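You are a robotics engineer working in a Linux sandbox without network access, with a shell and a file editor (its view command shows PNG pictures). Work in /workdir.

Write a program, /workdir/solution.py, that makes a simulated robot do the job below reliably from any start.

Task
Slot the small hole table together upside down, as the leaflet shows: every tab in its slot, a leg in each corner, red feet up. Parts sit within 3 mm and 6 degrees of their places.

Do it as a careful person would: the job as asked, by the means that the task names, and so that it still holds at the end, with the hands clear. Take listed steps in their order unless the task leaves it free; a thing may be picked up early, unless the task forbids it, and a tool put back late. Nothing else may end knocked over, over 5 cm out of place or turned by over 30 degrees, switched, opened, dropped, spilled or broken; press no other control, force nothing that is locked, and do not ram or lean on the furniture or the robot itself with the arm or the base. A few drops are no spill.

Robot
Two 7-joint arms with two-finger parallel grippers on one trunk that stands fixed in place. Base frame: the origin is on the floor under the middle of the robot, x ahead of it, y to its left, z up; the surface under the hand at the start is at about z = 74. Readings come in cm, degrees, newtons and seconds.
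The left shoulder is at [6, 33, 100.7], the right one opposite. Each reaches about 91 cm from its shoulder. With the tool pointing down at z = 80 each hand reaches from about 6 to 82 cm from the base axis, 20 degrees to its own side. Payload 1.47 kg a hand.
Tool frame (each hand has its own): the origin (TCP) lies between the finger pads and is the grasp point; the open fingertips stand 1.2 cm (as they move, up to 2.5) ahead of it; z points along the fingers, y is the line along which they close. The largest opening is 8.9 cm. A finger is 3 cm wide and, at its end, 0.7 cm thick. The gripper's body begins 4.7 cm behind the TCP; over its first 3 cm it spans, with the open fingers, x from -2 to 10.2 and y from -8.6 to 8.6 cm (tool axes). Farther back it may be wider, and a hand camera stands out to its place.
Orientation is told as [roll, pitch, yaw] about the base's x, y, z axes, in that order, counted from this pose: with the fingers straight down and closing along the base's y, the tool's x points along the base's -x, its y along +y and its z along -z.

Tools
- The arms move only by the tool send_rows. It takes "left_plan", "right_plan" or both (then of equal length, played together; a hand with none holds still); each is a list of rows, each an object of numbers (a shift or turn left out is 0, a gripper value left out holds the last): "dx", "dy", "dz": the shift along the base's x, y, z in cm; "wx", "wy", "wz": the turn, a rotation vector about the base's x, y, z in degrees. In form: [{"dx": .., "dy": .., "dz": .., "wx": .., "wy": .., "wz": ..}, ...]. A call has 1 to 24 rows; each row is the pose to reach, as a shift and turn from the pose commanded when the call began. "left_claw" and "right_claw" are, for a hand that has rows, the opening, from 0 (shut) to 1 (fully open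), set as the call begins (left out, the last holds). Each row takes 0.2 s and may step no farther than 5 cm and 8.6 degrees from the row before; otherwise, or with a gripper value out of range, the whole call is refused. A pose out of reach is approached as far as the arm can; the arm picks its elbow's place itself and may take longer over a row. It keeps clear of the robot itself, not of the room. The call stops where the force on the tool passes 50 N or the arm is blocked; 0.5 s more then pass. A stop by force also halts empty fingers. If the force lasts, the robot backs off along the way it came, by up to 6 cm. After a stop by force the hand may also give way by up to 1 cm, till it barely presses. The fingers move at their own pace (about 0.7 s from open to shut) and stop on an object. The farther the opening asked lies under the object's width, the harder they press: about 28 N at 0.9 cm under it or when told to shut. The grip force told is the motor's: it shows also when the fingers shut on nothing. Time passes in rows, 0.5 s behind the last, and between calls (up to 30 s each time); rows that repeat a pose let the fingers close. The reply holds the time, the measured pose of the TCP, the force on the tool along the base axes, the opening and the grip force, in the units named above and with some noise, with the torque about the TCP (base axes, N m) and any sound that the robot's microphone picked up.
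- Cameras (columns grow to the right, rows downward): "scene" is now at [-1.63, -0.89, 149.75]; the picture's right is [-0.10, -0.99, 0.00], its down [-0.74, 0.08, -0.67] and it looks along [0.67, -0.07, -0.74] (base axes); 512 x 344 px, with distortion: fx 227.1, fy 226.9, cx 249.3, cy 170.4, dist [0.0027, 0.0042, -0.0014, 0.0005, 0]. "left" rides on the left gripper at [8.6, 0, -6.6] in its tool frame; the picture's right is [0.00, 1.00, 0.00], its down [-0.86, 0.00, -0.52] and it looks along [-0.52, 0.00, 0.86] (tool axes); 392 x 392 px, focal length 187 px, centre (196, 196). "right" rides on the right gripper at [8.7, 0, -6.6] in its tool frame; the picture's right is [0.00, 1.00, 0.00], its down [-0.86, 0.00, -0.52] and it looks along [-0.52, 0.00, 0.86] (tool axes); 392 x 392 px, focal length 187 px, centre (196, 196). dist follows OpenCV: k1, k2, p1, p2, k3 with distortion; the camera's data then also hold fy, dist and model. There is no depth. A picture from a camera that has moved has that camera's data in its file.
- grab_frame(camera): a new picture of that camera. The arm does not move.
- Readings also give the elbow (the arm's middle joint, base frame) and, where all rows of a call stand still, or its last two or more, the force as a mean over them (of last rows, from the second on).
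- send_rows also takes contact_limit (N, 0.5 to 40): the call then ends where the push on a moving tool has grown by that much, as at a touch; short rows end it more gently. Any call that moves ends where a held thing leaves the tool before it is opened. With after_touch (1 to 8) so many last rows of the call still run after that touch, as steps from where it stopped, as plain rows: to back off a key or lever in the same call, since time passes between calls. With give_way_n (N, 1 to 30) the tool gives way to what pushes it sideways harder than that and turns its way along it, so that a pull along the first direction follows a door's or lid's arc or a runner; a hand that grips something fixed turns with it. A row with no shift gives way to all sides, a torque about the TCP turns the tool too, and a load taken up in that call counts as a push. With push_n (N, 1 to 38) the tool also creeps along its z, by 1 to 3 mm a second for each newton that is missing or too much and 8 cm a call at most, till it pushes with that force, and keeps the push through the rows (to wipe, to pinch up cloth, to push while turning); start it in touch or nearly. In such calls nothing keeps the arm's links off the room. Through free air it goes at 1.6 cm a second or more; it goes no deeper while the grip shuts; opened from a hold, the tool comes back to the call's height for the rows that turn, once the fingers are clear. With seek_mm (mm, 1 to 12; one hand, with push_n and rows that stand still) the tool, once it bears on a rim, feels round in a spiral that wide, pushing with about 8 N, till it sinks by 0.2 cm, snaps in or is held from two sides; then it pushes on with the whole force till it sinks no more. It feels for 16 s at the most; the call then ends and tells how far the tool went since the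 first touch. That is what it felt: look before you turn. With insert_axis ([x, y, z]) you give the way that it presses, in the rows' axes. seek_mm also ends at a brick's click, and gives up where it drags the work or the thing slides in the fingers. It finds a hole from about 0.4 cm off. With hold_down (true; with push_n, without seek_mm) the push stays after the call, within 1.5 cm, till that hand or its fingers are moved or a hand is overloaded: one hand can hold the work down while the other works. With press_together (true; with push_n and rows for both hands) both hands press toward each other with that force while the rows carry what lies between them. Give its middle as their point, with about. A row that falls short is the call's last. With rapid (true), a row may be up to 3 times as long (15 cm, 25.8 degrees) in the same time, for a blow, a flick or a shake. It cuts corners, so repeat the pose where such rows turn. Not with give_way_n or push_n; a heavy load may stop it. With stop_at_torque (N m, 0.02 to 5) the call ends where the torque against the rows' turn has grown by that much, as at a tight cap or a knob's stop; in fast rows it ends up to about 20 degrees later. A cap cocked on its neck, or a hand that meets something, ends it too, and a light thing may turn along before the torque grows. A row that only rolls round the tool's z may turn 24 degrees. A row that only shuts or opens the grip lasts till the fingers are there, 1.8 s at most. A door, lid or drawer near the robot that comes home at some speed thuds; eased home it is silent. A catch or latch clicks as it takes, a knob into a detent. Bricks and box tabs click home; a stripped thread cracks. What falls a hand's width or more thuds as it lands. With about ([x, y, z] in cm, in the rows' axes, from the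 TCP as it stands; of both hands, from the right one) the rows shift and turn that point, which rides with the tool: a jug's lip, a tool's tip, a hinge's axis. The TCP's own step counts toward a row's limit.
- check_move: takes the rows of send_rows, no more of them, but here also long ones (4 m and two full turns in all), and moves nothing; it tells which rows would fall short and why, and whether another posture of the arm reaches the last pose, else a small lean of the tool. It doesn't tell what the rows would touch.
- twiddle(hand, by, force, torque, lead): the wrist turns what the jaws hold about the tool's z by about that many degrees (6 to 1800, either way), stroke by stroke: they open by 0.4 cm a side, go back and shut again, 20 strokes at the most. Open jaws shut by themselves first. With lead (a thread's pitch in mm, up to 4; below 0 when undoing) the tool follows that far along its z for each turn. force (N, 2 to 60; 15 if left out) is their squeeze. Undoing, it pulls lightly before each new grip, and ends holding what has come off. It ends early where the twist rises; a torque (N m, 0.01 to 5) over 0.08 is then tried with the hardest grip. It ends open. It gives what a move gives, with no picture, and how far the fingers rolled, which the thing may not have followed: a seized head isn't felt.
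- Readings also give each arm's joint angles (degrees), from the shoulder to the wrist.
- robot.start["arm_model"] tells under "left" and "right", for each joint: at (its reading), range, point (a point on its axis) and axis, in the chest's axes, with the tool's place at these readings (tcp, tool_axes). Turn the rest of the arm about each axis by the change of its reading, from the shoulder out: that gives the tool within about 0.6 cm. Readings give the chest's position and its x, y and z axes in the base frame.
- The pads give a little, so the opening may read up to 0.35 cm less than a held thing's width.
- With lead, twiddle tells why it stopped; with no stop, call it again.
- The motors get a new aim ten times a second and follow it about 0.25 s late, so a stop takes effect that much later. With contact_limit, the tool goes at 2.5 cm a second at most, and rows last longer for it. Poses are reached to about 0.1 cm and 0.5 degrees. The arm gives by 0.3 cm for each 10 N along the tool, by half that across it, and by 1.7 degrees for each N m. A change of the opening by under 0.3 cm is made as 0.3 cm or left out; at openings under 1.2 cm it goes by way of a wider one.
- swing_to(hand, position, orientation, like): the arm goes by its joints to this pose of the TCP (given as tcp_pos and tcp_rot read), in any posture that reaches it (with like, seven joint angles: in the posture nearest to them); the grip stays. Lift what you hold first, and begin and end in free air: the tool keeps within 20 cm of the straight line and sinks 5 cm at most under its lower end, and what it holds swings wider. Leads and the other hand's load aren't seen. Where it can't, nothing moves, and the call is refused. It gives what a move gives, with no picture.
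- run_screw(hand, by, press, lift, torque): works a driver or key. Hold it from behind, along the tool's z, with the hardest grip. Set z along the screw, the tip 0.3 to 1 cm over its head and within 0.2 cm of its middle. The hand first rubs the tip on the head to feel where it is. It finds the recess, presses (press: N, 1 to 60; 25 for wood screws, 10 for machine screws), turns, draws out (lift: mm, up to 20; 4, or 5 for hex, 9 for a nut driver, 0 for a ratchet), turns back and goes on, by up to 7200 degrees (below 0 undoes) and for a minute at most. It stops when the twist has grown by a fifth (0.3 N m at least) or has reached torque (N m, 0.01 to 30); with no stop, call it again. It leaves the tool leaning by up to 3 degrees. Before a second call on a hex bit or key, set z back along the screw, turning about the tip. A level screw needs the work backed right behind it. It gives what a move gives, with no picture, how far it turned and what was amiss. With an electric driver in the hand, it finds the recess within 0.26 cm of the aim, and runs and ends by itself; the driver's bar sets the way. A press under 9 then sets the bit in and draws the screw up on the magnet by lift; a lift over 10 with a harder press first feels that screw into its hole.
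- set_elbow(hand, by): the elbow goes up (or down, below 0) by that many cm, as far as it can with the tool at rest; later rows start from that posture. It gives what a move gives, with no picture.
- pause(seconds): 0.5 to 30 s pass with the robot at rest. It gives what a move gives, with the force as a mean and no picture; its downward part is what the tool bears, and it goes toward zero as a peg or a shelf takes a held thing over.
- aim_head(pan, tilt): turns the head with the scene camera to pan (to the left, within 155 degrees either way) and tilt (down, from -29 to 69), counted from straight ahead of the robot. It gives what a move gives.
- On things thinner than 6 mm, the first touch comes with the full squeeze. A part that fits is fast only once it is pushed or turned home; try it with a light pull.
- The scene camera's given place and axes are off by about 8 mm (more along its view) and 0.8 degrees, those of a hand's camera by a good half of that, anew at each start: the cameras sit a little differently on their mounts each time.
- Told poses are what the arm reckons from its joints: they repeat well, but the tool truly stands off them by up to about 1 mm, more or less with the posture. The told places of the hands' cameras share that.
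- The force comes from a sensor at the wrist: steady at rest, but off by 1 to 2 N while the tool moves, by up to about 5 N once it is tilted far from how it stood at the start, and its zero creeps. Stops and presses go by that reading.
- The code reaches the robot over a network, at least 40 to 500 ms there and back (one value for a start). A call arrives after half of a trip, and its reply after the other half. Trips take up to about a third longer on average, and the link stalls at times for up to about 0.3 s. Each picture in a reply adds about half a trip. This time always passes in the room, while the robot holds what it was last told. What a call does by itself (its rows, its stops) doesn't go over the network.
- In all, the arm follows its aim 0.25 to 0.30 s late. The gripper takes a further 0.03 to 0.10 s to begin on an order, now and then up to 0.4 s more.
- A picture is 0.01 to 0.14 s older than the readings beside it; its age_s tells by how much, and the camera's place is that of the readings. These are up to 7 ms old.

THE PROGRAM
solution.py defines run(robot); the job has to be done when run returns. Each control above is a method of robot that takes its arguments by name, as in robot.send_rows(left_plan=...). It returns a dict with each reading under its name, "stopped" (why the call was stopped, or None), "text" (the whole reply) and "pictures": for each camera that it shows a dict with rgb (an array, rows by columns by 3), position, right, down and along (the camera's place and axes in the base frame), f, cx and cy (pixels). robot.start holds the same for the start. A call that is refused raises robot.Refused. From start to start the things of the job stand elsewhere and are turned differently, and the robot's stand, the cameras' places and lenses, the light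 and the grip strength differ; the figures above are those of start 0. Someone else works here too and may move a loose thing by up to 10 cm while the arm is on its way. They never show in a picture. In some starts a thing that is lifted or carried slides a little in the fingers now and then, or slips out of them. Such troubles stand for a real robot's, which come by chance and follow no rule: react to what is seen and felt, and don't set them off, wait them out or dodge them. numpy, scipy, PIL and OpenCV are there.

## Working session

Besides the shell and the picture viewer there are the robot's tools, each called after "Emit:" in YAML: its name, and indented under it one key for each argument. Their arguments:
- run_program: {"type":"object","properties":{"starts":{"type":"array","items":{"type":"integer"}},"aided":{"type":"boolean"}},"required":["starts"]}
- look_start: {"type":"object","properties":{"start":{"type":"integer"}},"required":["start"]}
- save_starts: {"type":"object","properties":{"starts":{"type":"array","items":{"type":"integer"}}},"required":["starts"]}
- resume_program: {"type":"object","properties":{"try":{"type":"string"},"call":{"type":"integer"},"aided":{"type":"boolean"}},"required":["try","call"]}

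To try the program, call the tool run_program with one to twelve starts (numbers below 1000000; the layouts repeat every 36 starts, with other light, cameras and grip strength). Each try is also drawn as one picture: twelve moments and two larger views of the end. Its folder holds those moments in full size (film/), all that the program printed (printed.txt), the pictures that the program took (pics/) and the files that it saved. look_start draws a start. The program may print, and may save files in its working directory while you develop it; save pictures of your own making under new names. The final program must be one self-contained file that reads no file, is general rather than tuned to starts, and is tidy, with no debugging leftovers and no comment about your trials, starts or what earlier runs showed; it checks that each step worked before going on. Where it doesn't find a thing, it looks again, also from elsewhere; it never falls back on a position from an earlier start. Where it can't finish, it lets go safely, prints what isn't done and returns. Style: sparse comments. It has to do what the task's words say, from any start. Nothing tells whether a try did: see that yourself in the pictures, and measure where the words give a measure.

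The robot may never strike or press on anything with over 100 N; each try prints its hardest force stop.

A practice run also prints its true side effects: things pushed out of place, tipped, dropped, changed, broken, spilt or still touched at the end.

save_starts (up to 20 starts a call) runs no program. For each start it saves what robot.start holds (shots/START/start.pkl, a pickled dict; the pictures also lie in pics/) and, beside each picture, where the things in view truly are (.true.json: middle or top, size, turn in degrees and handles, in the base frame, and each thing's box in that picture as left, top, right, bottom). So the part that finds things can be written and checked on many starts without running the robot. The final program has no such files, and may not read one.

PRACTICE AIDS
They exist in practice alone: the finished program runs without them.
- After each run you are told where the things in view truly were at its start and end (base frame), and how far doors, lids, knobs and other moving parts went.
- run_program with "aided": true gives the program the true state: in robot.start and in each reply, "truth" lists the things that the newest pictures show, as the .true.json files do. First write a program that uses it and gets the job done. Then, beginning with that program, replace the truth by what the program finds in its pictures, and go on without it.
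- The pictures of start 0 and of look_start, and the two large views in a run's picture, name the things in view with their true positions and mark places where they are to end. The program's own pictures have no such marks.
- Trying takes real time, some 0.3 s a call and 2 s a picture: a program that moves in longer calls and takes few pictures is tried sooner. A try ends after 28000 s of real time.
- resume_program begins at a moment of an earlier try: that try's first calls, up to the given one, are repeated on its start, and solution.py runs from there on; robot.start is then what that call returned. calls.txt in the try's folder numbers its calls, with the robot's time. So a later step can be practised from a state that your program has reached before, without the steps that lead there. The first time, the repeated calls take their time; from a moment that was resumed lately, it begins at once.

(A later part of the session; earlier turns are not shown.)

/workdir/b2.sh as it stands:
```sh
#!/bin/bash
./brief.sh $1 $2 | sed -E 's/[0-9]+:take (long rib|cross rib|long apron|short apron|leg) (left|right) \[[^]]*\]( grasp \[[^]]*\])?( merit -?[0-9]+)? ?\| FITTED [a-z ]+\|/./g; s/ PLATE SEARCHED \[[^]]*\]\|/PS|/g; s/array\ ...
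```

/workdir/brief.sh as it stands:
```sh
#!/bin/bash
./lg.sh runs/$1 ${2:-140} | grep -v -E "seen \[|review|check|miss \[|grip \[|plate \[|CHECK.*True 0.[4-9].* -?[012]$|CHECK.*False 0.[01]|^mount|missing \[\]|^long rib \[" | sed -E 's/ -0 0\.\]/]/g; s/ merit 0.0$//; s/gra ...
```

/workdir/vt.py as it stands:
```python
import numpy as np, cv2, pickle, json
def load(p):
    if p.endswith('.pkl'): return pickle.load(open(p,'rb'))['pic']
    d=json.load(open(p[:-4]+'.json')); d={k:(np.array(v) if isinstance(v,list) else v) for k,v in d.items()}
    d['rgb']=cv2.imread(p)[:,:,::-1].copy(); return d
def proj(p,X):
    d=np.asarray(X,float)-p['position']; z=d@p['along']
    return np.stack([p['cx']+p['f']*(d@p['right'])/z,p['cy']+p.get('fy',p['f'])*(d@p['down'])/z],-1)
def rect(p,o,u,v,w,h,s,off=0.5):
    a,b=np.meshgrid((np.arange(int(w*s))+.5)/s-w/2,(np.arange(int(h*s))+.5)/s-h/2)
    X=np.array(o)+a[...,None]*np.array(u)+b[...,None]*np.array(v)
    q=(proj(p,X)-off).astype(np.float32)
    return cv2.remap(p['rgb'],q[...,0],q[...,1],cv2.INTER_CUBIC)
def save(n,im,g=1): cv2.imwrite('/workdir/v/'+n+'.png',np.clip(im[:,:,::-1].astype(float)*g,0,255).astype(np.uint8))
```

```bash
cd /workdir && cat src/30_scene.py src/25_grasps.py
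```

```text
# ---------------------------------------------------------------- what stands where

TABLE_TOP = box(frame(z=TABLE), (20, 130), (-120, 120), (-5, 0))


class Scene:
    """What is known of the kit and the table, and the plans that follow from it."""

    def __init__(self, hands):
        self.hands = hands
        self.plate = None
        self.fitted = []
        self.loose = []
        self.missing = []
        self.crooked = []
        self.walls = []
        self.slots = []
        self.failed = []
        self.furniture = [TABLE_TOP]
        self.area = self.room = None

    def assembly(self):
        return [self.plate] + [seat.on(self.plate.pose) for seat in self.fitted]

    def parts(self):
        return (self.assembly() if self.plate else []) + self.loose

    def obstacles(self, *but):
        return [part.box for part in self.parts()
                if not any(part.kind == other.kind and distance(part.pose, other.pose) < 0.8 for other in but)]

    def rack_boxes(self):
        boxes = []
        for slot in self.slots:
            bar, foot = 6 if 'long' in slot.kind else 7.75, shifted(slot.pose, z=-RACK_TOP)
            boxes += [box(foot, (x - 0.6, x + 0.6), (-1.7, 1.7), (0, 2.3)) for x in (-bar, bar)]
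            boxes.append(box(foot, (-bar, bar), (-1.7, 1.7), (0, 0.5)))
        return boxes

    def loose_legs(self, but=None):
        return [part for part in self.loose if part.kind == 'leg' and part.upright and part is not but]

    def open_seats(self, kind):
        return [seat for seat in SEATS if seat.kind == kind and seat not in self.fitted]

    def due(self):
        """The kind of part that the leaflet's present step takes."""
        return next((kind for kind in STEPS if self.open_seats(kind)), None)

    def astray(self, part):
        over_plate = box(self.plate.pose, *((-half, half) for half in PLATE_HALF), (0, 15))
        return not part.upright or clearance([part.box], [over_plate]) < 0

    def map_table(self, views):
        """Maps the bare table, and takes what stands behind the plate for a wall."""
        self.area = Area.around(self.plate.pose, 50, 0.5)
        self.room = self.area.bare_table(views, self.obstacles() + self.rack_boxes())
        x, y = self.plate.pose[:2, 3]
        for side in np.arange(y - 20, y + 21, 4):
            ahead = np.c_[np.arange(x + 14, x + 46), np.full(32, side)]
            for foot in ahead[~self.on_table(ahead)][:1]:
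                self.walls.append(box(frame(*foot, TABLE, tilt=15), (1, 6), (-2, 2), (0, 25)))
        self.furniture = [TABLE_TOP] + self.rack_boxes() + self.walls

    def on_table(self, points):
        filled = cv2.morphologyEx((self.room > 0).astype(np.float32), cv2.MORPH_CLOSE, np.ones((11, 11)))
        return self.area.value(filled, points) > 0.5

    def room_for(self, part, hand_pose, grasp):
        """The loose legs in the way of the hand as it grips at that pose, or None if something else is."""
        half, tip = grasp.opening / 2, -fingertip(grasp.opening)
        shape = [*gripper_boxes(grasp.opening), box(frame(), (-1.5, 1.5), (-half, half), (tip, tip + 7))]
        legs, gripper = self.loose_legs(part), carried(hand_pose, shape)
        fixed = self.obstacles(part, *legs) + self.furniture[1:]
        if clearance(gripper, fixed + [TABLE_TOP]) < 0.2:
            return None
        if by_edges(grasp) and clearance(carried(hand_pose @ frame(z=-0.5), shape), fixed) < -0.05:
            return None
        return [leg for leg in legs if distance(leg.pose, hand_pose) < 35 and clearance(gripper, [leg.box]) < 0.6]

    def ways_to_hold(self, part, grasps=None):
        """Plans, as yet without an end, for taking a part; the best come first."""
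        ways = []
        grasps = fitting_grasps(part.kind) if grasps is None else grasps
        for pose, grasp in itertools.product(alike(part.kind, part.pose), grasps):
            at = pose @ grasp.pose
            eases = {hand: hand.ease(at) for hand in self.hands}
            blocking = self.room_for(part, at, grasp) if max(eases.values()) > -np.inf else None
            if blocking is not None:
                failures = sum(distance(at, other) < 1.3 and np.linalg.norm(turn_between(at, other)) < 14
                               for other in self.failed)
                ways += [Plan(ease - grasp.cost - 3 * (len(blocking) + failures), part, hand, pose, grasp, None, blocking)
                         for hand, ease in eases.items() if ease > -np.inf]
        return sorted(ways, key=lambda way: -way.merit)

    def best_plan(self, ways, target, check_room=True):
        """The best of the ways that also bring the part to target, or None."""
        plans = [way._replace(merit=way.merit + way.hand.ease(end @ way.grasp.hold), end=end)
                 for way in ways for end in alike(way.part.kind, target)]
        best = None
        for plan in sorted(plans, key=lambda plan: -plan.merit):
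            if plan.merit <= (best.merit if best else -np.inf):
                break
            blocking = self.room_for(plan.part, plan.end @ plan.grasp.hold, plan.grasp) if check_room else []
            if blocking is not None and (best is None or plan.merit - 3 * len(blocking) > best.merit):
                best = plan._replace(merit=plan.merit - 3 * len(blocking), blocking=plan.blocking + blocking)
        return best

    def pairing(self, ways, seats, plate_pose, check_room=True):
        """Shares out parts, given by their ways to hold, among seats: a merit, and seats with plans."""
        plans = [[self.best_plan(options, plate_pose @ seat.pose, check_room) for seat in seats] for options in ways]
        merits = np.array([[max(plan.merit, NO_PLAN + 1) if plan else NO_PLAN for plan in row] for row in plans])
        pairs = list(zip(*linear_sum_assignment(merits, maximize=True)))
        return sum(merits[pair] for pair in pairs), [(seats[j], plans[i][j]) for i, j in pairs]

    def corridor(self, goal):
        """The plate's boxes on its way to a goal."""
        shift = (goal - self.plate.pose)[:2, 3]
        return [Part('plate', shifted(self.plate.pose, *share * shift)).box for share in np.linspace(0.2, 1, 5)]

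    def working_place(self):
        """Where the plate should lie for the arms to reach all its open seats."""
        ways = {kind: [self.ways_to_hold(part) for part in self.loose if part.kind == kind] for kind in STRIPS}
        leg_holds = [[pose @ grasp.hold for pose in alike('leg', seat.pose) for grasp in fitting_grasps('leg')[::2]]
                     for seat in self.open_seats('leg')]

        def merit(pose):
            if not any(ways.values()):
                return sum(max([NO_PLAN] + [hand.ease(pose @ hold) for hand in self.hands for hold in holds])
                           for holds in leg_holds)
            return sum(self.pairing(options, self.open_seats(kind), pose, False)[0]
                       for kind, options in ways.items() if options)

        start, legs = self.plate.pose, self.loose_legs()
        fixed = self.rack_boxes() + [part.box for part in self.loose if part.kind != 'leg']
        best, best_merit = start, merit(start) + 3
        snug = min(0.6, clearance([self.plate.box], fixed) - 0.05)
        inner = [(i * (PLATE_HALF[0] - 2), j * (PLATE_HALF[1] - 2), 0) for i in (-1, 0, 1) for j in (-1, 0, 1)]
        for x, y in itertools.product(range(-24, 7, 2), np.arange(-12, 12.1, 1.5)):
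            goal, effort = shifted(start, x, y), 0.15 * np.hypot(x, y)
            if -effort < best_merit:
                continue
            corridor = self.corridor(goal)
            bare = min(self.area.value(self.room, apply(step, inner)).min() for step in corridor)
            if bare < 1 or clearance(corridor, fixed) < snug:
                continue
            value = merit(goal) - effort - sum(clearance(corridor, [leg.box]) < 2 for leg in legs)
            if value > best_merit:
                best, best_merit = goal, value
        return best

    def free_spots(self, part, roll, keep_clear):
        """Poses, with their merits, in which a part so rolled rests on the bare table."""
        shape = Part(part.kind, frame(roll=roll)).box
        reach = np.abs(shape[:3, :3]) @ shape[3, :3]
        resting = frame(*(0, 0, TABLE + reach[2]) - shape[:3, 3], roll=roll)
        corners = [(i * max(reach[0] - 2, 0), j * max(reach[1] - 2, 0), 0) for i in (-1, 0, 1) for j in (-1, 1)]
        others = self.obstacles(part) + self.furniture[1:] + list(keep_clear)
        points = self.area.points[::4, ::4][self.room[::4, ::4] > 4]
        spots = []
        for point, yaw in itertools.product(points, range(0, 360 if roll else 90 if part.kind == 'leg' else 180, 45)):
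            place = frame(*point, 0, yaw)
            bare = self.area.value(self.room, apply(place, corners)).min()
            gap = clearance([Part(part.kind, place @ resting).box], others) if bare > 4 else 0
            if gap > 1.5:
                tight = (bare < 5) + (gap < 2.5)
                merit = min(gap, 7) + min(bare, 8) / 2 - 3 * tight - np.linalg.norm(point - part.centre[:2]) / 12
                spots.append((merit, place @ resting))
        return sorted(spots, key=lambda spot: -spot[0])

    def prospect(self, part, pose):
        """How well a part could be dealt with from another pose."""
        resting, part.pose = part.pose, pose
        if part.upright:
            plans = [self.pairing([self.ways_to_hold(part)], self.open_seats(part.kind), self.plate.pose)[1][0][1]]
        elif part.kind == 'leg':
            plans = self.ways_to_hold(part, [grasp for grasp in rescue_grasps('leg') if grasp.pose[2, 2] > 0.6])
        else:
            plans = self.ways_to_hold(Part(part.kind, pose @ frame(roll=90 - angles(pose)[2] % 180)), edge_grasps(part.kind))
        part.pose = resting
        return plans[0].merit if plans and plans[0] else -np.inf

    def parking_plan(self, ways, roll=0, keep_clear=(), look_ahead=True):
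        """A plan to set a part on the bare table, standing or rolled onto its side, or None."""
        ways = [way for way in ways if not way.blocking
                and any((end @ way.grasp.hold)[2, 2] > 0.2 for end in alike(way.part.kind, frame(roll=roll)))][:40]
        best, best_merit = None, -np.inf
        for merit, pose in self.free_spots(ways[0].part, roll, keep_clear)[:1500] if ways else ():
            if merit + ways[0].merit <= best_merit:
                break
            plan = self.best_plan(ways, pose)
            if plan is None or plan.blocking:
                continue
            merit += plan.merit
            if look_ahead and merit > best_merit:
                merit += self.prospect(plan.part, pose)
            if merit > best_merit:
                best, best_merit = plan, merit
        return best

    def shove_plan(self, part, chance):
        """How to draw a part into the open under closed fingertips: a hand, its pose, and the shift; or None."""
        others, legs = self.obstacles(part) + self.furniture[1:], [leg.box for leg in self.loose_legs(part)]
        long_half = part.box[:3, :3] @ (part.box[3, :3] * (part.box[3, :3] > 5))

        def margins(moved):
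            bare = self.area.value(self.room, moved.centre + np.outer((0, -0.8, 0.8), long_half))
            return np.minimum([clearance([moved.box], others), clearance([moved.box], legs), *bare], (0.6, 1.5, 4, 1, 1))

        least, shifts = margins(part) - (0.2, 0.2, 0.6, 0.6, 0.6), []
        grasps = cheapest(edge_grasps(part.kind), 24) + cheapest(rescue_grasps(part.kind), 24)
        for turn, length in itertools.product(range(0, 360, 30), (1.5, 3, 6, 10, 15)):
            steps = [frame(*far * frame(yaw=lie(part) + turn)[:2, 0]) for far in np.linspace(0, length, int(length) + 2)]
            if all((margins(part.on(step)) > least).all() for step in steps):
                resting, part.pose = part.pose, steps[-1] @ part.pose
                merit = max([NO_PLAN] + [way.merit for way in self.ways_to_hold(part, grasps)])
                merit += min(clearance([part.box], others), 3) + margins(part)[2] - length / 8
                part.pose = resting
                shifts.append((merit + 2 * chance.random(), steps))
        presses, fingers = pressing_poses(part), gripper_boxes(0)
        for _, steps in sorted(shifts, key=lambda shift: -shift[0]):
            plans = [(min(hand.ease(pose), hand.ease(steps[-1] @ pose)) - cost, hand, pose)
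                     for pose, cost in presses for hand in self.hands]
            for merit, hand, pose in sorted(plans, key=lambda plan: -plan[0]):
                if merit > -np.inf and clearance(np.vstack([carried(step @ pose, fingers) for step in steps]), others) > 0.2:
                    return hand, pose, steps[-1]
        return None

    def handover_plan(self, way):
        """A plan by which the other hand takes a strip, held by its edges in that way, by its faces; or None."""
        kind, giver = way.part.kind, way.hand
        taker = next(hand for hand in self.hands if hand is not giver)
        fingers = gripper_boxes(way.grasp.opening)
        takings = []
        for turn, x, tilt in itertools.product((0, 180), np.arange(-7, 7.1, 0.5), (0, 15, 30)):
            hold = frame(x, 0, -0.6, tilt=tilt)
            grasp = Grasp(hold, hold, STRIP_THICK, 2.2, abs(x) / 2 + abs(tilt - 15) / 30)
            if clearance(carried(frame(yaw=turn) @ hold, gripper_boxes(2.2)), carried(way.grasp.hold, fingers)) > 1.3:
                takings.append((turn, grasp))
        takings = sorted(takings, key=lambda taking: taking[1].cost)[:12]
        obstacles, best = self.obstacles(way.part) + self.furniture, None
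        for x, y, z, yaw, roll in itertools.product((44, 52), (0, -8, 8), (12, 20), range(0, 360, 15), (-45, 45)):
            pose = frame(x, y, TABLE + z, yaw, roll=roll)
            giving = pose @ way.grasp.hold
            ease = giver.ease(giving) - z / 20 - abs(y) / 20
            for turn, grasp in takings if ease > -np.inf else ():
                taking = pose @ frame(yaw=turn) @ grasp.hold
                apart = giver.outward * (giving - taking)[1, 2]
                merit = ease + taker.ease(taking) - grasp.cost + 2 * apart
                if apart > 0.6 and merit > (best.merit if best else -np.inf) and clearance(
                        np.vstack([carried(giving, fingers), carried(taking, fingers)]), obstacles) > 2:
                    best = Plan(merit, Part(kind, pose), taker, pose @ frame(yaw=turn), grasp, None, [])
        return best


# ---------------------------------------------------------------- grasps

# The hand's pose on a part before and after the fingers close.
Grasp = collections.namedtuple('Grasp', 'pose hold width opening cost')
Plan = collections.namedtuple('Plan', 'merit part hand start grasp end blocking')
NO_PLAN = -8


def alike(kind, pose):
    """The poses in which a part looks the same."""
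    return [pose @ frame(yaw=yaw) for yaw in range(0, 360, 90 if kind == 'leg' else 180)]


def nearest_alike(kind, pose, to):
    return min(alike(kind, pose), key=lambda other: np.linalg.norm(turn_between(other, to)))


def present_hold(hand):
    return Plan(0, hand.load(), hand, hand.load().pose, hand.grasp, None, [])


def cheapest(grasps, count):
    return sorted(grasps, key=lambda grasp: grasp.cost)[:count]


def way_out(hand_pose):
    """The steepest direction in which the fingers slide off what lies between them."""
    up = (0, 0, 1) - hand_pose[2, 1] * hand_pose[:3, 1]
    return up / np.linalg.norm(up)


def fitting_grasps(kind):
    """Grasps from above on a part that stands upright."""
    if kind == 'leg':
        holds = [(frame(max(0, tilt - 45) / 15, 0, -1.4, tilt=tilt), abs(tilt - 15) / 15) for tilt in (15, 0, 30, 45, 60)]
        return [Grasp(hold, hold, LEG_SIDE, 6.5, cost) for hold, cost in holds]
    holds = [(frame(x, 0, -0.6, tilt=tilt), abs(tilt - 25) / 12 + abs(x) / 2)
             for tilt, x in ((25, 0), (35, 0), (15, -1.5), (45, 0), (35, 2), (45, 2), (25, -2), (45, 4))]
    return [Grasp(hold, hold, STRIP_THICK, 2.2, cost) for hold, cost in holds]


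def rescue_grasps(kind):
    """Grasps at either end of a part that may lie anyhow. A twisted one turns it as the fingers close."""
    found = []
    if kind == 'leg':
        for tilt, depth, twist in itertools.product((-60, -45, -30, 0, 25, 50, 75), (3, 1.4), (0, -25, 25)):
            hold = frame(0.9 * np.sign(tilt), 0, -depth, tilt=tilt)
            cost = abs(twist) / 12 + (depth < 2) + abs(tilt) / 60
            found.append(Grasp(frame(yaw=twist) @ hold, hold, LEG_SIDE, 7.2 if twist else 6, cost))
    else:
        styles = ((0.6, 25, 2.2), (0.6, 0, 2.2), (0.6, 45, 2.2), (0.6, 10, 1.3), (-1.3, 0, 2.2))
        for x, (depth, tilt, opening), twist in itertools.product(np.arange(-7.5, 7.6, 1.5), styles, (0, -25, 25)):
            pad, hand = frame(x, 0, -1), frame(z=1 - depth, tilt=tilt)
            cost = abs(x) / 2.5 + abs(twist) / 15 + 2 * (depth < 0) + (opening < 2) + abs(tilt - 15) / 30
            found.append(Grasp(pad @ frame(roll=twist) @ hand, pad @ hand, STRIP_THICK, opening + abs(twist) / 20, cost))
    flip = frame(z=-(LEG_BODY + FOOT if kind == 'leg' else STRIP_BODY), roll=180)
    return found + [grasp._replace(pose=flip @ grasp.pose, hold=flip @ grasp.hold) for grasp in found]


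def edge_grasps(kind):
    """Grasps across a strip that lies about flat, with the fingertips just short of its lower edge."""
    if kind == 'leg':
        return []
    _, tab, half, *_ = STRIPS[kind]
    found = []
    for x, tilt, twist, yaw in itertools.product(np.arange(-6, 6.1, 1.5), (0, 15, -15, 30), (0, -12, 12, -25, 25), (0, 180)):
        overlap = half + 1.5 - abs(abs(x) - tab)
        breadth = STRIP_BODY + TAB * (overlap > 0)
        width, drop = np.abs(frame(roll=twist)[1:3, 1:3]) @ (breadth, STRIP_THICK / 2)
        across = frame(x, 0, -breadth / 2, roll=90 + twist) @ frame(z=0.6 - drop / 2, yaw=yaw)
        hold = across @ frame(tilt / 25, tilt=tilt) @ frame(-1.5 * np.sign(tilt), 0, fingertip(width + 1.3))
        cost = x ** 2 * (10 + abs(tilt)) / 100 + abs(tilt) / 8 + abs(twist) / 12 + 2 * (-0.4 < overlap < 0.6)
        found.append(Grasp(hold, hold, width, width + 1.3, cost))
    return found


def pressing_poses(part):
    """Poses, with their costs, in which the closed fingertips bear on a part from above."""
    shape, found = part.box, []
    fingers, order = gripper_boxes(0)[4:], np.argsort(-shape[3, :3])
    for along, across, turn, tilt in itertools.product(np.linspace(-0.85, 0.85, 7), (0, -0.7, 0.7), range(0, 360, 90), (0, 25)):
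        point = shape[:3, 3] + shape[:3, order[:2]] @ (shape[3, order[:2]] * (along, across))
        pose = frame(*point + (0, 0, 4), lie(part) + turn, tilt) @ frame(-tilt / 20, 0, fingertip(0))
        for _ in range(4):
            pose = shifted(pose, z=-clearance(carried(pose, fingers), [shape]))
        found.append((pose, abs(along) + abs(across) + tilt / 50 + (pose[2, 3] - shape[2, 3]) / 2))
    return found


def lie(part):
    """The heading of a part's length."""
    x, y = part.pose[:2, 2 if part.kind == 'leg' else 0]
    return np.degrees(np.arctan2(y, x))


def straightening_grasps():
    holds = [frame(x, 0, 1, tilt=tilt) for x in (0, -2, 2) for tilt in (25, 15, 45)]
    return [Grasp(hold, hold, STRIP_THICK, 3.2, index / 10) for index, hold in enumerate(holds)]


def by_edges(grasp):
    return abs(grasp.hold[2, 1]) > 0.5
```

```bash
cd /workdir && cat src/00_head.py src/20_arm.py
```

```text
"""Slots the small hole table together upside down: ribs, aprons, then legs.

Lengths are in cm, angles in degrees. Poses are 4x4 matrices in the base frame.
A hand's frame has z toward the wrist and x away from its camera; a part's
frame lies in the middle of its top, with z up and x along its length.
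"""
import collections
import itertools

import cv2
import numpy as np
from scipy import fft
from scipy.ndimage import map_coordinates
from scipy.optimize import linear_sum_assignment
from scipy.spatial.transform import Rotation

TABLE = 74.0
PLATE_HALF = (12.8, 10.3)
PLATE_THICK = 0.6
PLATE_TOP = TABLE + PLATE_THICK
STRIP_THICK, STRIP_BODY, TAB = 0.4, 4.5, 0.5
RACK_TOP = 5.4
LEG_SIDE, LEG_BODY, FOOT_RADIUS, FOOT = 4.0, 10.4, 1.6, 0.6

# Half length, tab middle and half length, hole radius and middles, notch middle and edge.
STRIPS = {
    'long rib': (11.75, 4.0, 1.2, 1.18, (-4, 0, 4), 7.5, 'top'),
    'cross rib': (9.25, 2.4, 1.0, 1.18, (0,), 5.0, 'bottom'),
    'long apron': (12.2, 8.2, 1.2, 0.78, (-10, -5, 0, 5, 10), None, None),
    'short apron': (9.25, 5.6, 1.0, 0.78, (-7.5, -2.5, 2.5, 7.5), None, None),
}

# The leaflet's steps in order: each part's places on the plate as x, y, yaw.
STEPS = {
    'long rib': [(0, 5.0, 0), (0, -5.0, 0)],
    'cross rib': [(7.5, 0, 90), (-7.5, 0, 90)],
    'long apron': [(0, 9.52, 0), (0, -9.52, 0)],
    'short apron': [(12.02, 0, 90), (-12.02, 0, 90)],
    'leg': [(x, y, 0) for x in (9.76, -9.76) for y in (7.26, -7.26)],
}


# ---------------------------------------------------------------- geometry

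def frame(x=0.0, y=0.0, z=0.0, yaw=0.0, tilt=0.0, roll=0.0):
    (ca, cb, cc), (sa, sb, sc) = (f(np.radians([yaw, tilt, roll])) for f in (np.cos, np.sin))
    return np.array([[ca * cb, ca * sb * sc - sa * cc, ca * sb * cc + sa * sc, x],
                     [sa * cb, sa * sb * sc + ca * cc, sa * sb * cc - ca * sc, y],
                     [-sb, cb * sc, cb * cc, z],
                     [0, 0, 0, 1]])


def angles(pose):
    """Yaw, tilt and roll, as frame takes them."""
    return np.degrees([np.arctan2(pose[1, 0], pose[0, 0]), -np.arcsin(np.clip(pose[2, 0], -1, 1)),
                       np.arctan2(pose[2, 1], pose[2, 2])])


def heading(pose):
    return angles(pose)[0]


def wrap(angle, period=360):
    return (angle + period / 2) % period - period / 2


def inverse(pose):
    out = np.eye(4)
    out[:3, :3] = pose[:3, :3].T
    out[:3, 3] = -pose[:3, 3] @ pose[:3, :3]
    return out


def apply(pose, points):
    return np.asarray(points, float) @ pose[:3, :3].T + pose[:3, 3]


def shifted(pose, x=0.0, y=0.0, z=0.0):
    return frame(x, y, z) @ pose


def at_least(pose, height):
    return shifted(pose, z=max(0, height - pose[2, 3]))


def turn_between(a, b):
    """Rotation vector, about the base's axes, that takes pose a to pose b."""
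    return Rotation.from_matrix(b[:3, :3] @ a[:3, :3].T).as_rotvec(degrees=True)


def distance(a, b):
    return np.linalg.norm(a[:3, 3] - b[:3, 3])


def box(pose, xs, ys, zs):
    """A box as its centre's pose, with its half sizes in the last row."""
    low, high = np.sort([xs, ys, zs]).T
    out = pose @ frame(*(low + high) / 2)
    out[3, :3] = (high - low) / 2
    return out


def grown(b, margin):
    out = b.copy()
    out[3, :3] += margin
    return out


def carried(pose, boxes):
    """Boxes given in the frame of pose, in the base frame."""
    out = np.array(boxes, float)
    out[:, :3] = pose[:3, :3] @ out[:, :3]
    out[:, :3, 3] += pose[:3, 3]
    return out


def clearance(first, second):
    """Least gap between two sets of boxes, by separating axes; below 0 where they overlap."""
    if not len(first) or not len(second):
        return np.inf
    a, b = (np.array(side, float) for side in (first, second))
    # Pairs whose upright bounding boxes lie far apart need no closer look.
    extent_a, extent_b = ((np.abs(side[:, :3, :3]) @ side[:, 3, :3, None])[..., 0] for side in (a, b))
    rough = (np.abs(a[:, None, :3, 3] - b[:, :3, 3]) - extent_a[:, None] - extent_b).max(2)
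    i, j = np.nonzero(rough <= max(3, rough.min()))
    a, b = a[i], b[j]
    sides_a, sides_b = (side[:, :3, :3].transpose(0, 2, 1) for side in (a, b))
    crossed = np.cross(sides_a[:, :, None], sides_b[:, None]).reshape(-1, 9, 3)
    axes = np.concatenate([sides_a, sides_b, crossed], 1)
    length = np.linalg.norm(axes, axis=2)
    gaps = np.abs(axes @ (a - b)[:, :3, 3:])
    for side in (a, b):
        gaps -= np.abs(axes @ side[:, :3, :3]) @ side[:, 3, :3, None]
    return np.where(length > 1e-3, gaps[..., 0] / np.maximum(length, 1e-3), -np.inf).max(1).min()


def hidden(eye, points, boxes):
    """Which points have a box between them and the eye."""
    out = np.zeros(len(points), bool)
    for b in boxes:
        start = (eye - b[:3, 3]) @ b[:3, :3]
        ray = (points - eye) @ b[:3, :3] + 1e-9
        near, far = (-b[3, :3] - start) / ray, (b[3, :3] - start) / ray
        enter, leave = np.minimum(near, far).max(1), np.maximum(near, far).min(1)
        out |= (enter < leave) & (enter < 0.995) & (enter > 0)
    return out


# ---------------------------------------------------------------- shapes

def line(a, b, spacing=0.6):
    """Samples along a flat outline that has its material on the left: x, y and direction."""
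    a, b = np.array(a, float), np.array(b, float)
    length = np.linalg.norm(b - a)
    count = max(1, round(length / spacing) - 1)
    share = np.arange(1, count + 1)[:, None] / (count + 1)
    return np.c_[a + share * (b - a), np.tile((b - a) / length, (count, 1))]


def path(*corners):
    return np.vstack([line(a, b) for a, b in zip(corners, corners[1:])])


def rectangle(x, y, half_x, half_y, hole=False):
    corners = [(x + i * half_x, y + j * half_y) for i, j in ((-1, -1), (1, -1), (1, 1), (-1, 1), (-1, -1))]
    return path(*corners[::-1 if hole else 1])


def circle(x, y, radius, hole=False, count=12):
    angle = np.arange(count) * 2 * np.pi / count
    sense = -1 if hole else 1
    return np.c_[x + radius * np.cos(angle), y + radius * np.sin(angle),
                 -sense * np.sin(angle), sense * np.cos(angle)]


def extrude(outline, face, depth, shown=(1, 0, 1)):
    """Edge samples of an outline on a face: point, direction, the normals of face and wall, the
    wall's depth, and whether the edge shows when the eye sees the face, the wall, or both."""
    count = len(outline)
    flat = np.zeros((count, 1))
    along = np.c_[outline[:, 2:], flat] @ face[:3, :3].T
    normal = np.tile(face[:3, 2], (count, 1))
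    return np.c_[apply(face, np.c_[outline[:, :2], flat]), along, normal, np.cross(along, normal),
                 flat + depth, flat, flat + shown]


def plate_edges():
    cuts = [circle(x, y, 0.78, True) for x in (-10, -5, 0, 5, 10) for y in (-7.5, -2.5, 2.5, 7.5)]
    for kind, (_, tab, half, *_) in STRIPS.items():
        for (x, y, yaw), side in itertools.product(STEPS[kind], (-tab, tab)):
            cuts.append(rectangle(x, side, 0.23, half, True) if yaw else rectangle(side, y, half, 0.23, True))
    return extrude(np.vstack(cuts + [rectangle(0, 0, *PLATE_HALF)]), frame(), PLATE_THICK)


def strip_edges(kind):
    end, tab, half, radius, holes, notch, edge = STRIPS[kind]
    low, middle, gap = -STRIP_BODY, -STRIP_BODY / 2, 0.25
    top, bottom = [(end, 0), (0, 0)], [(0, low), (tab - half, low), (tab - half, low - TAB),
                                       (tab + half, low - TAB), (tab + half, low), (end, low)]
    if edge == 'top':
        top[1:1] = [(notch + gap, 0), (notch + gap, middle), (notch - gap, middle), (notch - gap, 0)]
    if edge == 'bottom':
        bottom[-1:-1] = [(notch - gap, low), (notch - gap, middle), (notch + gap, middle), (notch + gap, low)]
    right = path(*bottom, *top)
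    outline = np.vstack([right, right * [-1, 1, 1, -1]])
    cuts = np.vstack([circle(x, middle, radius, True) for x in holes])
    faces = [frame(yaw=yaw) @ frame(y=-STRIP_THICK / 2, roll=90) for yaw in (0, 180)]
    ends = np.vstack([line((x, -np.sign(x) * 0.2), (x, np.sign(x) * 0.2), 0.1) for x in (end, -end)])
    return np.vstack([extrude(ends, frame(), 0)] + [extrude(cuts, face, STRIP_THICK) for face in faces]
                     + [extrude(outline, face, STRIP_THICK, (1, 1, 1)) for face in faces])


def leg_edges():
    half, contour = LEG_SIDE / 2 - 0.085, (1, 1, 0)
    side = path((-half, -LEG_BODY), (half, -LEG_BODY), (half, 0), (-half, 0))
    faces = [frame(yaw=yaw) @ frame(y=-half, z=-FOOT, roll=90) for yaw in (0, 90, 180, 270)]
    foot = circle(0, 0, FOOT_RADIUS, count=20)
    return np.vstack([extrude(foot, frame(z=-0.1), 0, (1, 0, 0)), extrude(foot, frame(z=-FOOT), 0, (0, 1, 1))]
                     + [extrude(side, face, LEG_SIDE, contour) for face in faces])


EDGES = {'plate': plate_edges(), 'leg': leg_edges(), **{kind: strip_edges(kind) for kind in STRIPS}}


class Part:
    def __init__(self, kind, pose):
        self.kind, self.pose = kind, pose

    @property
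    def box(self):
        if self.kind == 'plate':
            (x, y), depth = PLATE_HALF, PLATE_THICK
        elif self.kind == 'leg':
            x, y, depth = LEG_SIDE / 2, LEG_SIDE / 2, LEG_BODY + FOOT
        else:
            x, y, depth = STRIPS[self.kind][0], STRIP_THICK / 2, STRIP_BODY + TAB
        return box(self.pose, (-x, x), (-y, y), (-depth, 0))

    @property
    def centre(self):
        return self.box[:3, 3]

    @property
    def upright(self):
        return self.pose[2, 2] > 0.98 and abs(self.pose[2, 0]) < 0.02

    def on(self, base):
        """The part in the frame in which base, its own frame so far, is given."""
        return Part(self.kind, base @ self.pose)


SEATS = [Part(kind, frame(x, y, LEG_BODY + FOOT if kind == 'leg' else STRIP_BODY, yaw))
         for kind, places in STEPS.items() for x, y, yaw in places]


def fingertip(opening):
    return np.interp(opening, (0, 4.3, 7.3, 8.9), (2.44, 2.2, 1.75, 1.23))


def gripper_boxes(opening):
    half, tip, here = opening / 2, -fingertip(opening), frame()
    wide = 6 + 0.3 * opening
    camera = box(here, (-10.2, -3.8), (-4.5, 4.5), (4.7, 9))
    boxes = [camera, box(here, (-2.2, 2.2), (-wide, wide), (4.7, 9)), box(here, (-3.8, 0), (-6, 6), (5.2, 9)),
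             box(here, (-4.5, 4.5), (-6.5, 6.5), (8, 30))]
    finger = (0.9, 0, 1.2), (1.2, 1.2, 4), (1.8, 4, 5.3), (2.6, 5.3, 7.2)
    for side, (thick, start, end) in itertools.product((-1, 1), finger):
        boxes.append(box(here, (-1.5, 1.5), (side * half, side * (half + thick)), (tip + start, tip + end)))
    return np.array(boxes)


# ---------------------------------------------------------------- arms

ROW_KEYS = ('dx', 'dy', 'dz', 'wx', 'wy', 'wz')
FULL_OPENING = 8.9
ARM_LENGTH, WRIST_BACK, WRIST_ASIDE = 64.9, 24.7, 7.6
CAMERA = frame(-8.6, 0, 6.6)


class Trouble(Exception):
    """A step that can't be done as things stand."""


class Slipped(Trouble):
    def __init__(self, part):
        super().__init__(f'a {part.kind} slipped out of the fingers')
        self.part = part


class Hand:
    def __init__(self, robot, side):
        self.robot, self.side = robot, side
        self.outward = 1 if side == 'left' else -1
        model = robot.start['arm_model'][side]
        self.pivots = np.add(robot.start['chest position'], model['point'])
        self.axes = model['axis'] / np.linalg.norm(model['axis'], axis=1, keepdims=True)
        self.limits = np.transpose(model['range'])
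        self.shoulder = self.pivots[0]
        self.home = frame(*self.shoulder[:2] + (32, 15 * self.outward), TABLE + 38, 180 + 20 * self.outward)
        self.mount = np.zeros(6)
        self.held = self.grasp = None
        self.read(robot.start)
        self.aim, self.first_pose, self.first_joints = self.pose, self.pose, self.joints

    def read(self, reply):
        roll, tilt, yaw = reply[self.side + '_tcp_rot']
        self.pose = frame(*reply[self.side + '_tcp_pos'], yaw, tilt, roll)
        self.force = np.array(reply[self.side + '_contact_force'])
        self.torque = np.array(reply[self.side + '_torque'])  # dev
        self.width = reply[self.side + '_grip_width']
        self.joints = np.array(reply[self.side + '_joint angles'])
        self.stopped = reply['stopped']
        if self.held and self.width < self.grasp.width / 2:
            part, self.held, self.aim = self.load(), None, self.pose
            raise Slipped(part)

    def bearing(self, pose):
        x, y, _ = apply(pose, (0, 0, WRIST_BACK)) - self.shoulder
        return np.degrees(np.arctan2(y, x))

    def reserve(self, pose):
        """How far inside its reach the arm is at a pose; below 0 outside, or where the wrist would wind up."""
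        x, y, z = apply(inverse(pose), self.shoulder) - (0, 0, WRIST_BACK)
        stretch = np.hypot(z, np.hypot(x, y) - WRIST_ASIDE)
        winding = abs(wrap(heading(pose) - self.bearing(pose) - 180))
        return min(ARM_LENGTH - stretch, stretch - 22, (125 - winding) / 3)

    def ease(self, pose):
        """0 where the hand works freely at and above a pose, less near its limits."""
        if pose[2, 2] < 0.2:
            return -np.inf
        reserve = min(self.reserve(pose), self.reserve(shifted(pose, z=7)))
        return min(reserve - 5, 0) / 1.5 if reserve > 1 else -np.inf

    def forward(self, joints):
        """The hand's pose at these joint angles, and how it shifts and turns with each of them."""
        turns = Rotation.from_rotvec(self.axes * (joints - self.first_joints)[:, None], degrees=True).as_matrix()
        link, lines = frame(), []
        for pivot, axis, turn in zip(self.pivots, self.axes, turns):
            lines.append((apply(link, pivot), link[:3, :3] @ axis))
            link = link @ np.block([[turn, (pivot - turn @ pivot)[:, None]], [0, 0, 0, 1]])
        pose, (pivots, axes) = link @ self.first_pose, np.swapaxes(lines, 0, 1)
        return pose, np.c_[np.radians(np.cross(axes, pose[:3, 3] - pivots)), axes].T

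    def posture(self, pose):
        """Joint angles, with the elbow up and short of their limits, that reach a pose; or None."""
        for wrist in ((-25, 60, 0), (0, 110, 100), (0, 110, -100)):
            joints = usual = np.array([-self.outward * self.bearing(pose) - 20, 30, 35, 100, *wrist])
            for step in range(30):
                reached, slopes = self.forward(joints)
                miss = np.r_[(pose - reached)[:3, 3], turn_between(reached, pose)]
                if step > 8 and np.abs(miss).max() < 0.3:
                    return joints
                drift = 0.2 * (usual - joints) * (np.arange(7) < 3) * (step < 6)
                change = drift + slopes.T @ np.linalg.solve(slopes @ slopes.T + 0.002 * np.eye(6), miss - slopes @ drift)
                joints = np.clip(joints + change / max(1, np.abs(change).max() / 30), *self.limits + [[8], [-8]])
        return None

    def cramped(self):
        """Whether the wrist has flipped over or a joint is near its limit."""
        return self.joints[5] < 0 or np.abs(self.limits - self.joints).min() < 15

    def way(self, start, goal, step=4.5, turn=8):
        """Poses from start to goal; the hand turns the way round that doesn't wind up its wrist."""
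        ends = np.array([np.r_[pose[:3, 3], angles(pose)] for pose in (start, goal)])
        if np.linalg.norm(turn_between(start, goal)) > 30:
            for end, pose in zip(ends, (start, goal)):
                end[3] = self.bearing(pose) + (end[3] - self.bearing(pose)) % 360
        else:
            ends[1, 3:] = ends[0, 3:] + wrap(ends[1, 3:] - ends[0, 3:])
        for count in itertools.count(max(1, int(np.ceil(distance(start, goal) / step)))):
            poses = [frame(*values) for values in np.linspace(*ends, count + 1)]
            if all(np.linalg.norm(turn_between(*pair)) <= turn for pair in zip(poses, poses[1:])):
                return poses[1:]

    def play(self, poses, opening=None, **options):
        """Goes through poses, counted from the last aim. Returns whether it got through."""
        if opening is not None and not self.held:
            options[self.side + '_claw'] = min(1.0, opening / FULL_OPENING)
        for first in range(0, len(poses), 24):
            rows = [np.r_[(pose - self.aim)[:3, 3], turn_between(self.aim, pose)] for pose in poses[first:first + 24]]
            options[self.side + '_plan'] = [dict(zip(ROW_KEYS, row.tolist())) for row in rows]
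            self.read(self.robot.send_rows(**options))
            self.aim = self.pose if self.stopped else poses[first + len(rows) - 1]
            if self.stopped:
                return False
        return True

    def move(self, *goals, step=4.5, opening=None, **options):
        """Goes along straight lines, starting in free air."""
        self.aim = self.pose
        ends = (self.aim,) + goals
        poses = [pose for start, end in zip(ends, goals) for pose in self.way(start, end, step) + [end]]
        # The motors take whole steps of 1 mm and half a degree.
        last = frame(*self.aim[:3, 3] + np.round((poses[-1] - self.aim)[:3, 3], 1))
        turn = np.round(2 * turn_between(self.aim, poses[-1])) / 2
        last[:3, :3] = Rotation.from_rotvec(turn, degrees=True).as_matrix() @ self.aim[:3, :3]
        return self.play(poses[:-2] + [last, last], opening, **options)

    def at(self, pose, slack=1):
        return distance(self.pose, pose) < 0.4 * slack and np.linalg.norm(turn_between(self.pose, pose)) < 2 * slack

    def swing(self, goal, obstacles):
        """Goes by the joints into a good posture. Where that is refused, rows first lead the arm part of the way."""
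        posture = self.posture(goal)
        for _ in range(0 if posture is None else 6):
            try:
                self.read(self.robot.swing_to(hand=self.side, position=goal[:3, 3].tolist(),
                                              orientation=angles(goal)[::-1].tolist(), like=posture.tolist()))
                self.aim = self.pose
                return
            except self.robot.Refused:
                postures = np.linspace(self.joints, posture, int(np.abs(posture - self.joints).sum() / 9) + 2)
                poses = [self.forward(joints)[0] for joints in postures[4:21:4]]
                log('   STAGES', len(postures), self.joints, posture, [round(clearance(self.boxes(pose), obstacles)) for pose in poses])
                if not poses or min(clearance(self.boxes(pose), obstacles) for pose in poses) < 3:
                    break
                self.move(*poses)
        raise Trouble('the arm could not unwind')

    def grip(self, opening):
        self.play([self.aim], opening)

    def rest(self, seconds=0.5):
        self.read(self.robot.pause(seconds=seconds))

    def load(self):
        """The held part in the base frame."""
        return self.held.on(self.pose)

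    def boxes(self, pose=None):
        """The gripper and its load, with room for the load to slide down in the fingers."""
        pose = self.pose if pose is None else pose
        boxes = list(carried(pose, gripper_boxes(self.width)))
        for sag in (0, 1 if self.held.kind == 'leg' else 3) if self.held else ():
            boxes += list(carried(shifted(pose, z=-sag), [self.held.box]))
        return boxes

    def look(self):
        picture = self.robot.grab_frame(camera=self.side)['pictures'][self.side]
        return View(picture, self.mount, carried(self.pose, gripper_boxes(self.width)[1:]))

    def viewpoint(self, target, yaw, tilt, away):
        """A pose from which the camera sees target, moved toward or away from the shoulder as far as needed."""
        pose = frame(*target, yaw, tilt) @ frame(tilt=-25) @ frame(z=away) @ frame(tilt=25) @ inverse(CAMERA)
        inward = (self.shoulder - pose[:3, 3])[:2]
        for step in sorted(range(-14, 40), key=abs):
            moved = shifted(pose, *step * inward / np.linalg.norm(inward))
            if self.reserve(moved) > 2:
                return moved
        return None
```

```bash
cd /workdir && ./b2.sh 035_start1011 | cut -c1-2500 | head -3; ls runs/035_start1011 | head -50; cat pic.sh; cat lib.py | head -80; cat devtail.py
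```

```text
47:take long rib left [62 25 79 -179] |TROUBLE a long rib slipped out of the fingers| FOUND ('long rib', [62, 29, 78, 0, -0, -55])|73:RESCUE long rib [62 29 78 0 -0 -55]|SHOVE left [62 27 80 -179] [-15 -0]| pressed [62 27 80 -179 0 0.] T [-0 0 -0] w 0 | shoved [60 27 80 -179 -0 0] T [-0 0 -0] w 0 stopped in row 6 (left hand): the force on the tool passed its limit | FOUND ('long rib', [62 , 29, 78, 0, 0, -55])|90:RESCUE long rib [62 29 78 0 0 -55]|SHOVE left [62 27 80 -179] [-15 -0]| pressed [62 27 80 179 0 0] T [-0 0 0] w 0 | shoved [47 27 80 179 0 0] T [-0 -0 0] w 0 | FOUND ('long rib', [61, 29, 78, 0, -0, -54])|106:RESCUE long apron [62 29 79 0 -0 17]|SHOVE left [62 30 81 90] [-15 -0]| pressed [62 30 81 90 0 0.] T [-0 0 0.] w 0 | shoved [46 30 81 90 0 0.] T [-0 0 0] w 0 | FOUND ('long apron', [61, 29, 79, -179, 0, 6])|122:RESCUE long apron [62 22 79 0 0 -18]|park at [51 41 79 180]|take long apron left [62 22 79 -179 -0 18] merit -0|TROUBLE the fingers missed the long apron| FOUND ('long apron', [62, 22, 79, -179, 0, 6])|146:RESCUE long rib [61 29 78 0 0 -54]|SHOVE left [61 27 80 -179] [-15 -0]| pressed [61 27 80 -179 0 -0] T [-0 0 0] w 0 | shoved [46 27 80 -179 0 -0] T [-0 0 0] w 0 | FOUND ('long rib', [61, 29, 78, 0, 0, -55])|163:RESCUE long rib [61 29 78 0 0 -55]|SHOVE left [61 27 80 -179] [-15 -0]| pressed [61 27 80 -179 0 -0] T [-0 -0 0.] w 0 | shoved [46 27 80 -179 -0 -0] T [-0 -0 0] w 0 | FOUND ('long rib', [61, 29, 78, 0, 0, -54])|179:RESCUE long rib [61 29 78 0 0 -54]|SHOVE left [61 27 80 -179] [-15 -0]| pressed [61 27 80 -179 0 0.] T [-0 -0 -0] w 0 | shoved [46 27 80 -179 -0 -0] T [-0 0 0] w 0 | FOUND ('long rib', [61, 29, 78, 0 , 0, -54])|195:RESCUE long rib [61 29 78 0 0 -54]|SHOVE left [61 27 80 -180] [-15 -0.]| pressed [61 27 80 179 0 0] T [-0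 0 0] w 0 | shoved [46 27 80 179 0 0] T [-0 0 0] w 0 | FOUND ('long rib', [61, 29, 78, 0, -0, -54])|211:RESCUE long rib [61 29 78 0 -0 -54]|SHOVE left [61 27 80 -179] [-15 -0]| pressed [61 27 80 -179 0 0] T [-0 0 0] w 0 | shoved [46 27 80 -179 -0 0] T [-0 0 0] w 0 | FOUND ('long rib', [61, 29, 78, 0, 0, -54])|227:RESCUE long rib [61 29 78 0 0 -54]|SHOVE left [61 27 80 -179] [-15 -0]| pressed [61 27 80 -179 -0 0] T [-0 -0 0] w 0 | shoved [46 27 80 -179 -0 0] T [-0 0 0] w 0 | FOUND ('long rib', [61, 29, 78, 0 , 0, -55])|243:RESCUE long rib [61 29 78 0 0 -55]|SHOVE left [61 27 80 -179] [-15 -0]| pressed [61 27 80 179 0 -0] T [-0 0 0] w 0 | shoved [46 27 80 -179 0 -0] T [-0 0 0] w 0 | FOUND ('long rib', [6
 [61 27 80 180 0 0] T [0 0 0] w 0 | shoved [46 27 80 -180 0 -0] T [-0 0 0] w 0 | FOUND ('long rib', [61, 29, 78, 0, -0, -54])|359:RESCUE long rib [61 29 78 0 -0 -54]|SHOVE left [61 27 80 -179] [-15 -0]| pressed [61 27 80 -180 0 0] T [0 0 0] w 0 | shoved [46 27 80 -180 0 -0] T [-0 -0 0] w 0 | FOUND ('long rib', [61, 29, 78, 0, -0, -54])|375:RESCUE long rib [61 29 78 0 -0 -54]|SHOVE left [61 27 80 -179] [-15 -0]| pressed [61 27 80 180 0 -0] T [0 0 0] w 0 | shoved [55 27 80 -180 1 0.] T [-0 0 0] w 0 stopped in row 16 (left hand): the force on the tool changed by as much as| FOUND ('long rib', [61, 29, 78, 0, -0, -54])|392:RESCUE long rib [61 29 78 0 -0 -54]|SHOVE left [61 27 80 -179] [-15 -0]| UNWIND left [-142 -27 86 85 -152 -94 146]| pressed [61 27 80 -179 0 0.] T [-0 0 0] w 0 | shoved [46 27 80 -179 0 0.] T [-0 -0 0] w 0 | FOUND ('long rib', [61, 29, 78, 0, 0, -54])|411:RESCUE long rib [61 29 78 0 0 -54]|SHOVE left [61 27 80 -179] [-15 -0]| pressed [61 27 80 180 0 0] T [-0 0 0] w 0 | shoved [46 27 79 -180 0 0] T [-0 -0 0] w 0 | FOUND ('long rib', [61, 29, 78, 0, 0, -54])|427:RESCUE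 long rib [61 29 78 0 0 -54]|SHOVE left [61 27 80 -179] [-15 -0]| pressed [61 27 80 -179 0 -0] T [-0 0 0] w 0 | shoved [46 27 80 -179 -0 0.] T [-0 0 0] w 0 |GAVE UP the fingers missed the long apron|
calls.txt
film
film.png
log.txt
pics
printed.txt
search0073.pkl
search0090.pkl
search0106.pkl
search0122.pkl
search0146.pkl
search0163.pkl
search0179.pkl
search0195.pkl
search0211.pkl
search0227.pkl
search0243.pkl
search0259.pkl
search0275.pkl
search0291.pkl
search0307.pkl
search0323.pkl
search0340.pkl
search0359.pkl
search0375.pkl
search0392.pkl
search0411.pkl
search0427.pkl
solution.py
state0047.pkl
state0073.pkl
state0090.pkl
state0106.pkl
state0122.pkl
state0146.pkl
state0163.pkl
state0179.pkl
state0195.pkl
state0211.pkl
state0227.pkl
state0243.pkl
state0259.pkl
state0275.pkl
state0291.pkl
state0307.pkl
state0323.pkl
state0340.pkl
state0359.pkl
state0375.pkl
state0392.pkl
#!/bin/bash
# pic.sh run fromcall tocall : pictures taken in that range of calls
ls runs/$1/pics | grep png | grep -v '^000' | sort -n > /tmp/pics.txt
awk -v a=$2 -v b=$3 -v r=$1 'NR==FNR{p[NR]=$1; next} /grab_frame/{n++; if($1>=a&&$1<=b) printf "runs/%s/pics/%s ", r, p[n]}' /tmp/pics.txt runs/$1/calls.txt; echo
import glob,json,pickle,time,os,sys
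for f in sorted(glob.glob('/workdir/src/[0-3]*.py')): exec(compile(open(f).read(),f,'exec'))
np.set_printoptions(precision=2,suppress=True,linewidth=200)
from vt import load,save
CAM=frame(-8.6,0,6.6)@np.array([[0,.856,.517,0],[1,0,0,0],[0,.517,-.856,0],[0,0,0,1]])
def handview(f,mount=None,opening=8.9):
    v=View(load(f),mount)
    if 'scene' not in f: v.blockers=list(carried(v.told@inverse(CAM),gripper_boxes(opening)))[1:]
    return v
def draw(view,parts,blockers=(),k=2,gain=1.3):
    im=cv2.resize(np.clip(view.rgb*gain,0,255).astype(np.uint8),None,fx=k,fy=k,interpolation=cv2.INTER_CUBIC)
    for p in parts:
        s=Sight(view,p,[b for b in blockers if not np.allclose(b,p.box)]); t=inverse(view.pose)@p.pose; s.locate(t,1.5)
        px=view.pixels(apply(t,s.edges[:,:3])); ok=s.found.copy(); ok[s.found]=np.abs(s.misses(t))<.6
        for q,o in zip(px,ok): cv2.circle(im,tuple(int(round(((c+.5)*k-.5)*4)) for c in q),3,(0,255,0) if o else (255,0,255),-1,cv2.LINE_AA,2)
    return im
def show(p): return np.r_[p[:3,3],angles(p)]
def unslim(d):
    v=View.__new__(View); v.__dict__.update(d); v.rgb=v.rgb.astype(np.float32); v.directions=directions(v.rgb); return v
def pk(f): return pickle.load(open(f,'rb'))
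def log(*a): print(*a)
def keep(*a): pass
def slim(v): return None
class FakeRobot:
    def __init__(s,n=0): s.start=pk(f'/workdir/shots/{n}/start.pkl')
def layout(n):
    th={}
    for c in ['scene','left','right']:
        for t in json.load(open(f'/workdir/shots/{n}/pics/000_{c}.true.json'))['things']: th[(t['name'],tuple(t['centre']))]=t
    J=Job(FakeRobot(n))
    for (nm,c),t in th.items():
        if 'hole plate' in nm: J.plate=Part('plate',frame(c[0],c[1],74.6,t['yaw']))
        elif 'tube leg' in nm: J.loose.append(Part('leg',frame(c[0],c[1],85,t['yaw'])))
        elif nm in STRIPS: J.loose.append(Part(nm,frame(c[0],c[1],79.4,t['yaw']))); J.slots.append(J.loose[-1])
    rx=J.slots[0].pose[0,3]; yc=min(p.pose[1,3] for p in J.slots if p.kind=='long apron')-17.4
    J.area=Area.around(J.plate.pose,50,.5); P=J.area.points
    J.room=np.clip(np.minimum(np.minimum(P[...,0]-(rx-25),rx+18-P[...,0]),np.minimum(P[...,1]-(yc-45),yc+36-P[...,1])),0,99)
    J.furniture=[TABLE_TOP]+J.rack_boxes()
    return J
def stash(*a): pass
def checkpoint(*a): pass

def state(f):
    src=open('/workdir/devtail.py').read(); exec(src[src.index('def restore'):src.index('def make_job')],globals())
    return restore(FakeRobot(),f)
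def topmap(J,marks=(),k=7):
    im=np.clip(J.room*20,0,160).astype(np.uint8); im=cv2.resize(im,None,fx=k*J.area.cell,fy=k*J.area.cell,interpolation=cv2.INTER_NEAREST); im=np.dstack([im]*3)
    o=J.area.points[0,0]
    def poly(b,c):
        pts=np.array([b[:3,3]+b[:3,:3]@(np.array(s)*b[3,:3]) for s in itertools.product((-1,1),repeat=3)])[:,:2]
        cv2.polylines(im,[cv2.convexHull(np.rint((pts-o)*k).astype(np.int32))],True,c,1)
    for b in J.furniture[1:]: poly(b,(255,255,0))
    for b in J.obstacles(): poly(b,(0,255,0))
    for b in marks: poly(b,(255,0,0))
    return np.ascontiguousarray(im.transpose(1,0,2)[::-1,::-1])

# ---- dev helpers
import pickle
np.set_printoptions(precision=2,suppress=True,linewidth=200)
LOG=open('log.txt','a',buffering=1)
def log(*a): print(*a,file=LOG)
def show(p): return np.r_[p[:3,3],angles(p)]
def keep(name,o): pickle.dump(o,open(name+'.pkl','wb'))
def hs(h,tag=''): log(tag,show(h.pose),'F',h.force,'T',h.torque,'w',h.width,(h.stopped or '')[:110])
def slim(v): return dict(v.__dict__,rgb=v.rgb.astype(np.uint8),mount=v.mount.copy(),directions=None)
STASH=[0]
def stash(job,hand,view):
    STASH[0]+=1
    keep('look%03d'%STASH[0],dict(view=slim(view),plate=job.plate.pose,fitted=[SEATS.index(s) for s in job.fitted],loose=[(p.kind,p.pose) for p in job.loose],held=hand.held and (hand.held.kind,hand.held.pose),hand=hand.pose))
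import copy
RESUME=None
class Counted:
    def __init__(s,r,n=0): s.r,s.n,s.start,s.Refused=r,n,r.start,r.Refused
    def __getattr__(s,k):
        f=getattr(s.r,k)
        def g(**a):
            s.n+=1; s.hook(k,a); return f(**a)
        return g
    def hook(s,k,a): pass
def bare(p): return p and (p.kind,p.pose.copy())
def checkpoint(j):
    n=j.robot.n; log('== call',n)
    keep('state%04d'%n,dict(n=n,start={k:j.robot.start[k] for k in j.robot.start if k!='pictures'},plate=bare(j.plate),fitted=[SEATS.index(s) for s in j.fitted],crooked=[SEATS.index(s) for s in j.crooked],walls=j.walls,loose=[bare(p) for p in j.loose],slots=[bare(p) for p in j.slots],missing=[bare(p) for p in j.missing],furniture=j.furniture,
        area=j.area.__dict__,room=j.room,hands=[dict({k:v for k,v in h.__dict__.items() if k not in('robot','move','play')},held=bare(h.held),grasp=h.grasp and tuple(h.grasp)) for h in j.hands]))
def restore(robot,f):
    d=pickle.load(open(f,'rb')); robot.start=d['start']; robot.n=d['n']; j=Job(robot)
    j.plate=Part(*d['plate']); j.fitted=[SEATS[i] if isinstance(i,int) else min(SEATS,key=lambda s:distance(s.pose,i[1])) for i in d['fitted']]; j.crooked=[SEATS[i] for i in d.get('crooked',[])]; j.walls=d.get('walls',[]); j.furniture=d['furniture']
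    j.loose,j.slots,j.missing=([Part(*p) for p in d[k]] for k in ('loose','slots','missing'))
    j.area=Area.__new__(Area); j.area.__dict__=d['area']; j.room=d['room']
    for h,v in zip(j.hands,d['hands']): h.__dict__.update(v); h.held=h.held and Part(*h.held); h.grasp=h.grasp and Grasp(*h.grasp)
    return j
def make_job(robot):
    robot=Counted(robot)
    job=restore(robot,RESUME) if RESUME else Job(robot)
    seen=collections.Counter(); step=job.step
    def guarded():
        try: step()
        except (Trouble,robot.Refused) as t:
            k=(str(t),len(job.fitted)); seen[k]+=1
            if seen[k]>4 and not isinstance(t,Slipped): raise DeadEnd('dev: repeated '+str(t))
            raise
    job.step=guarded
    return job
```

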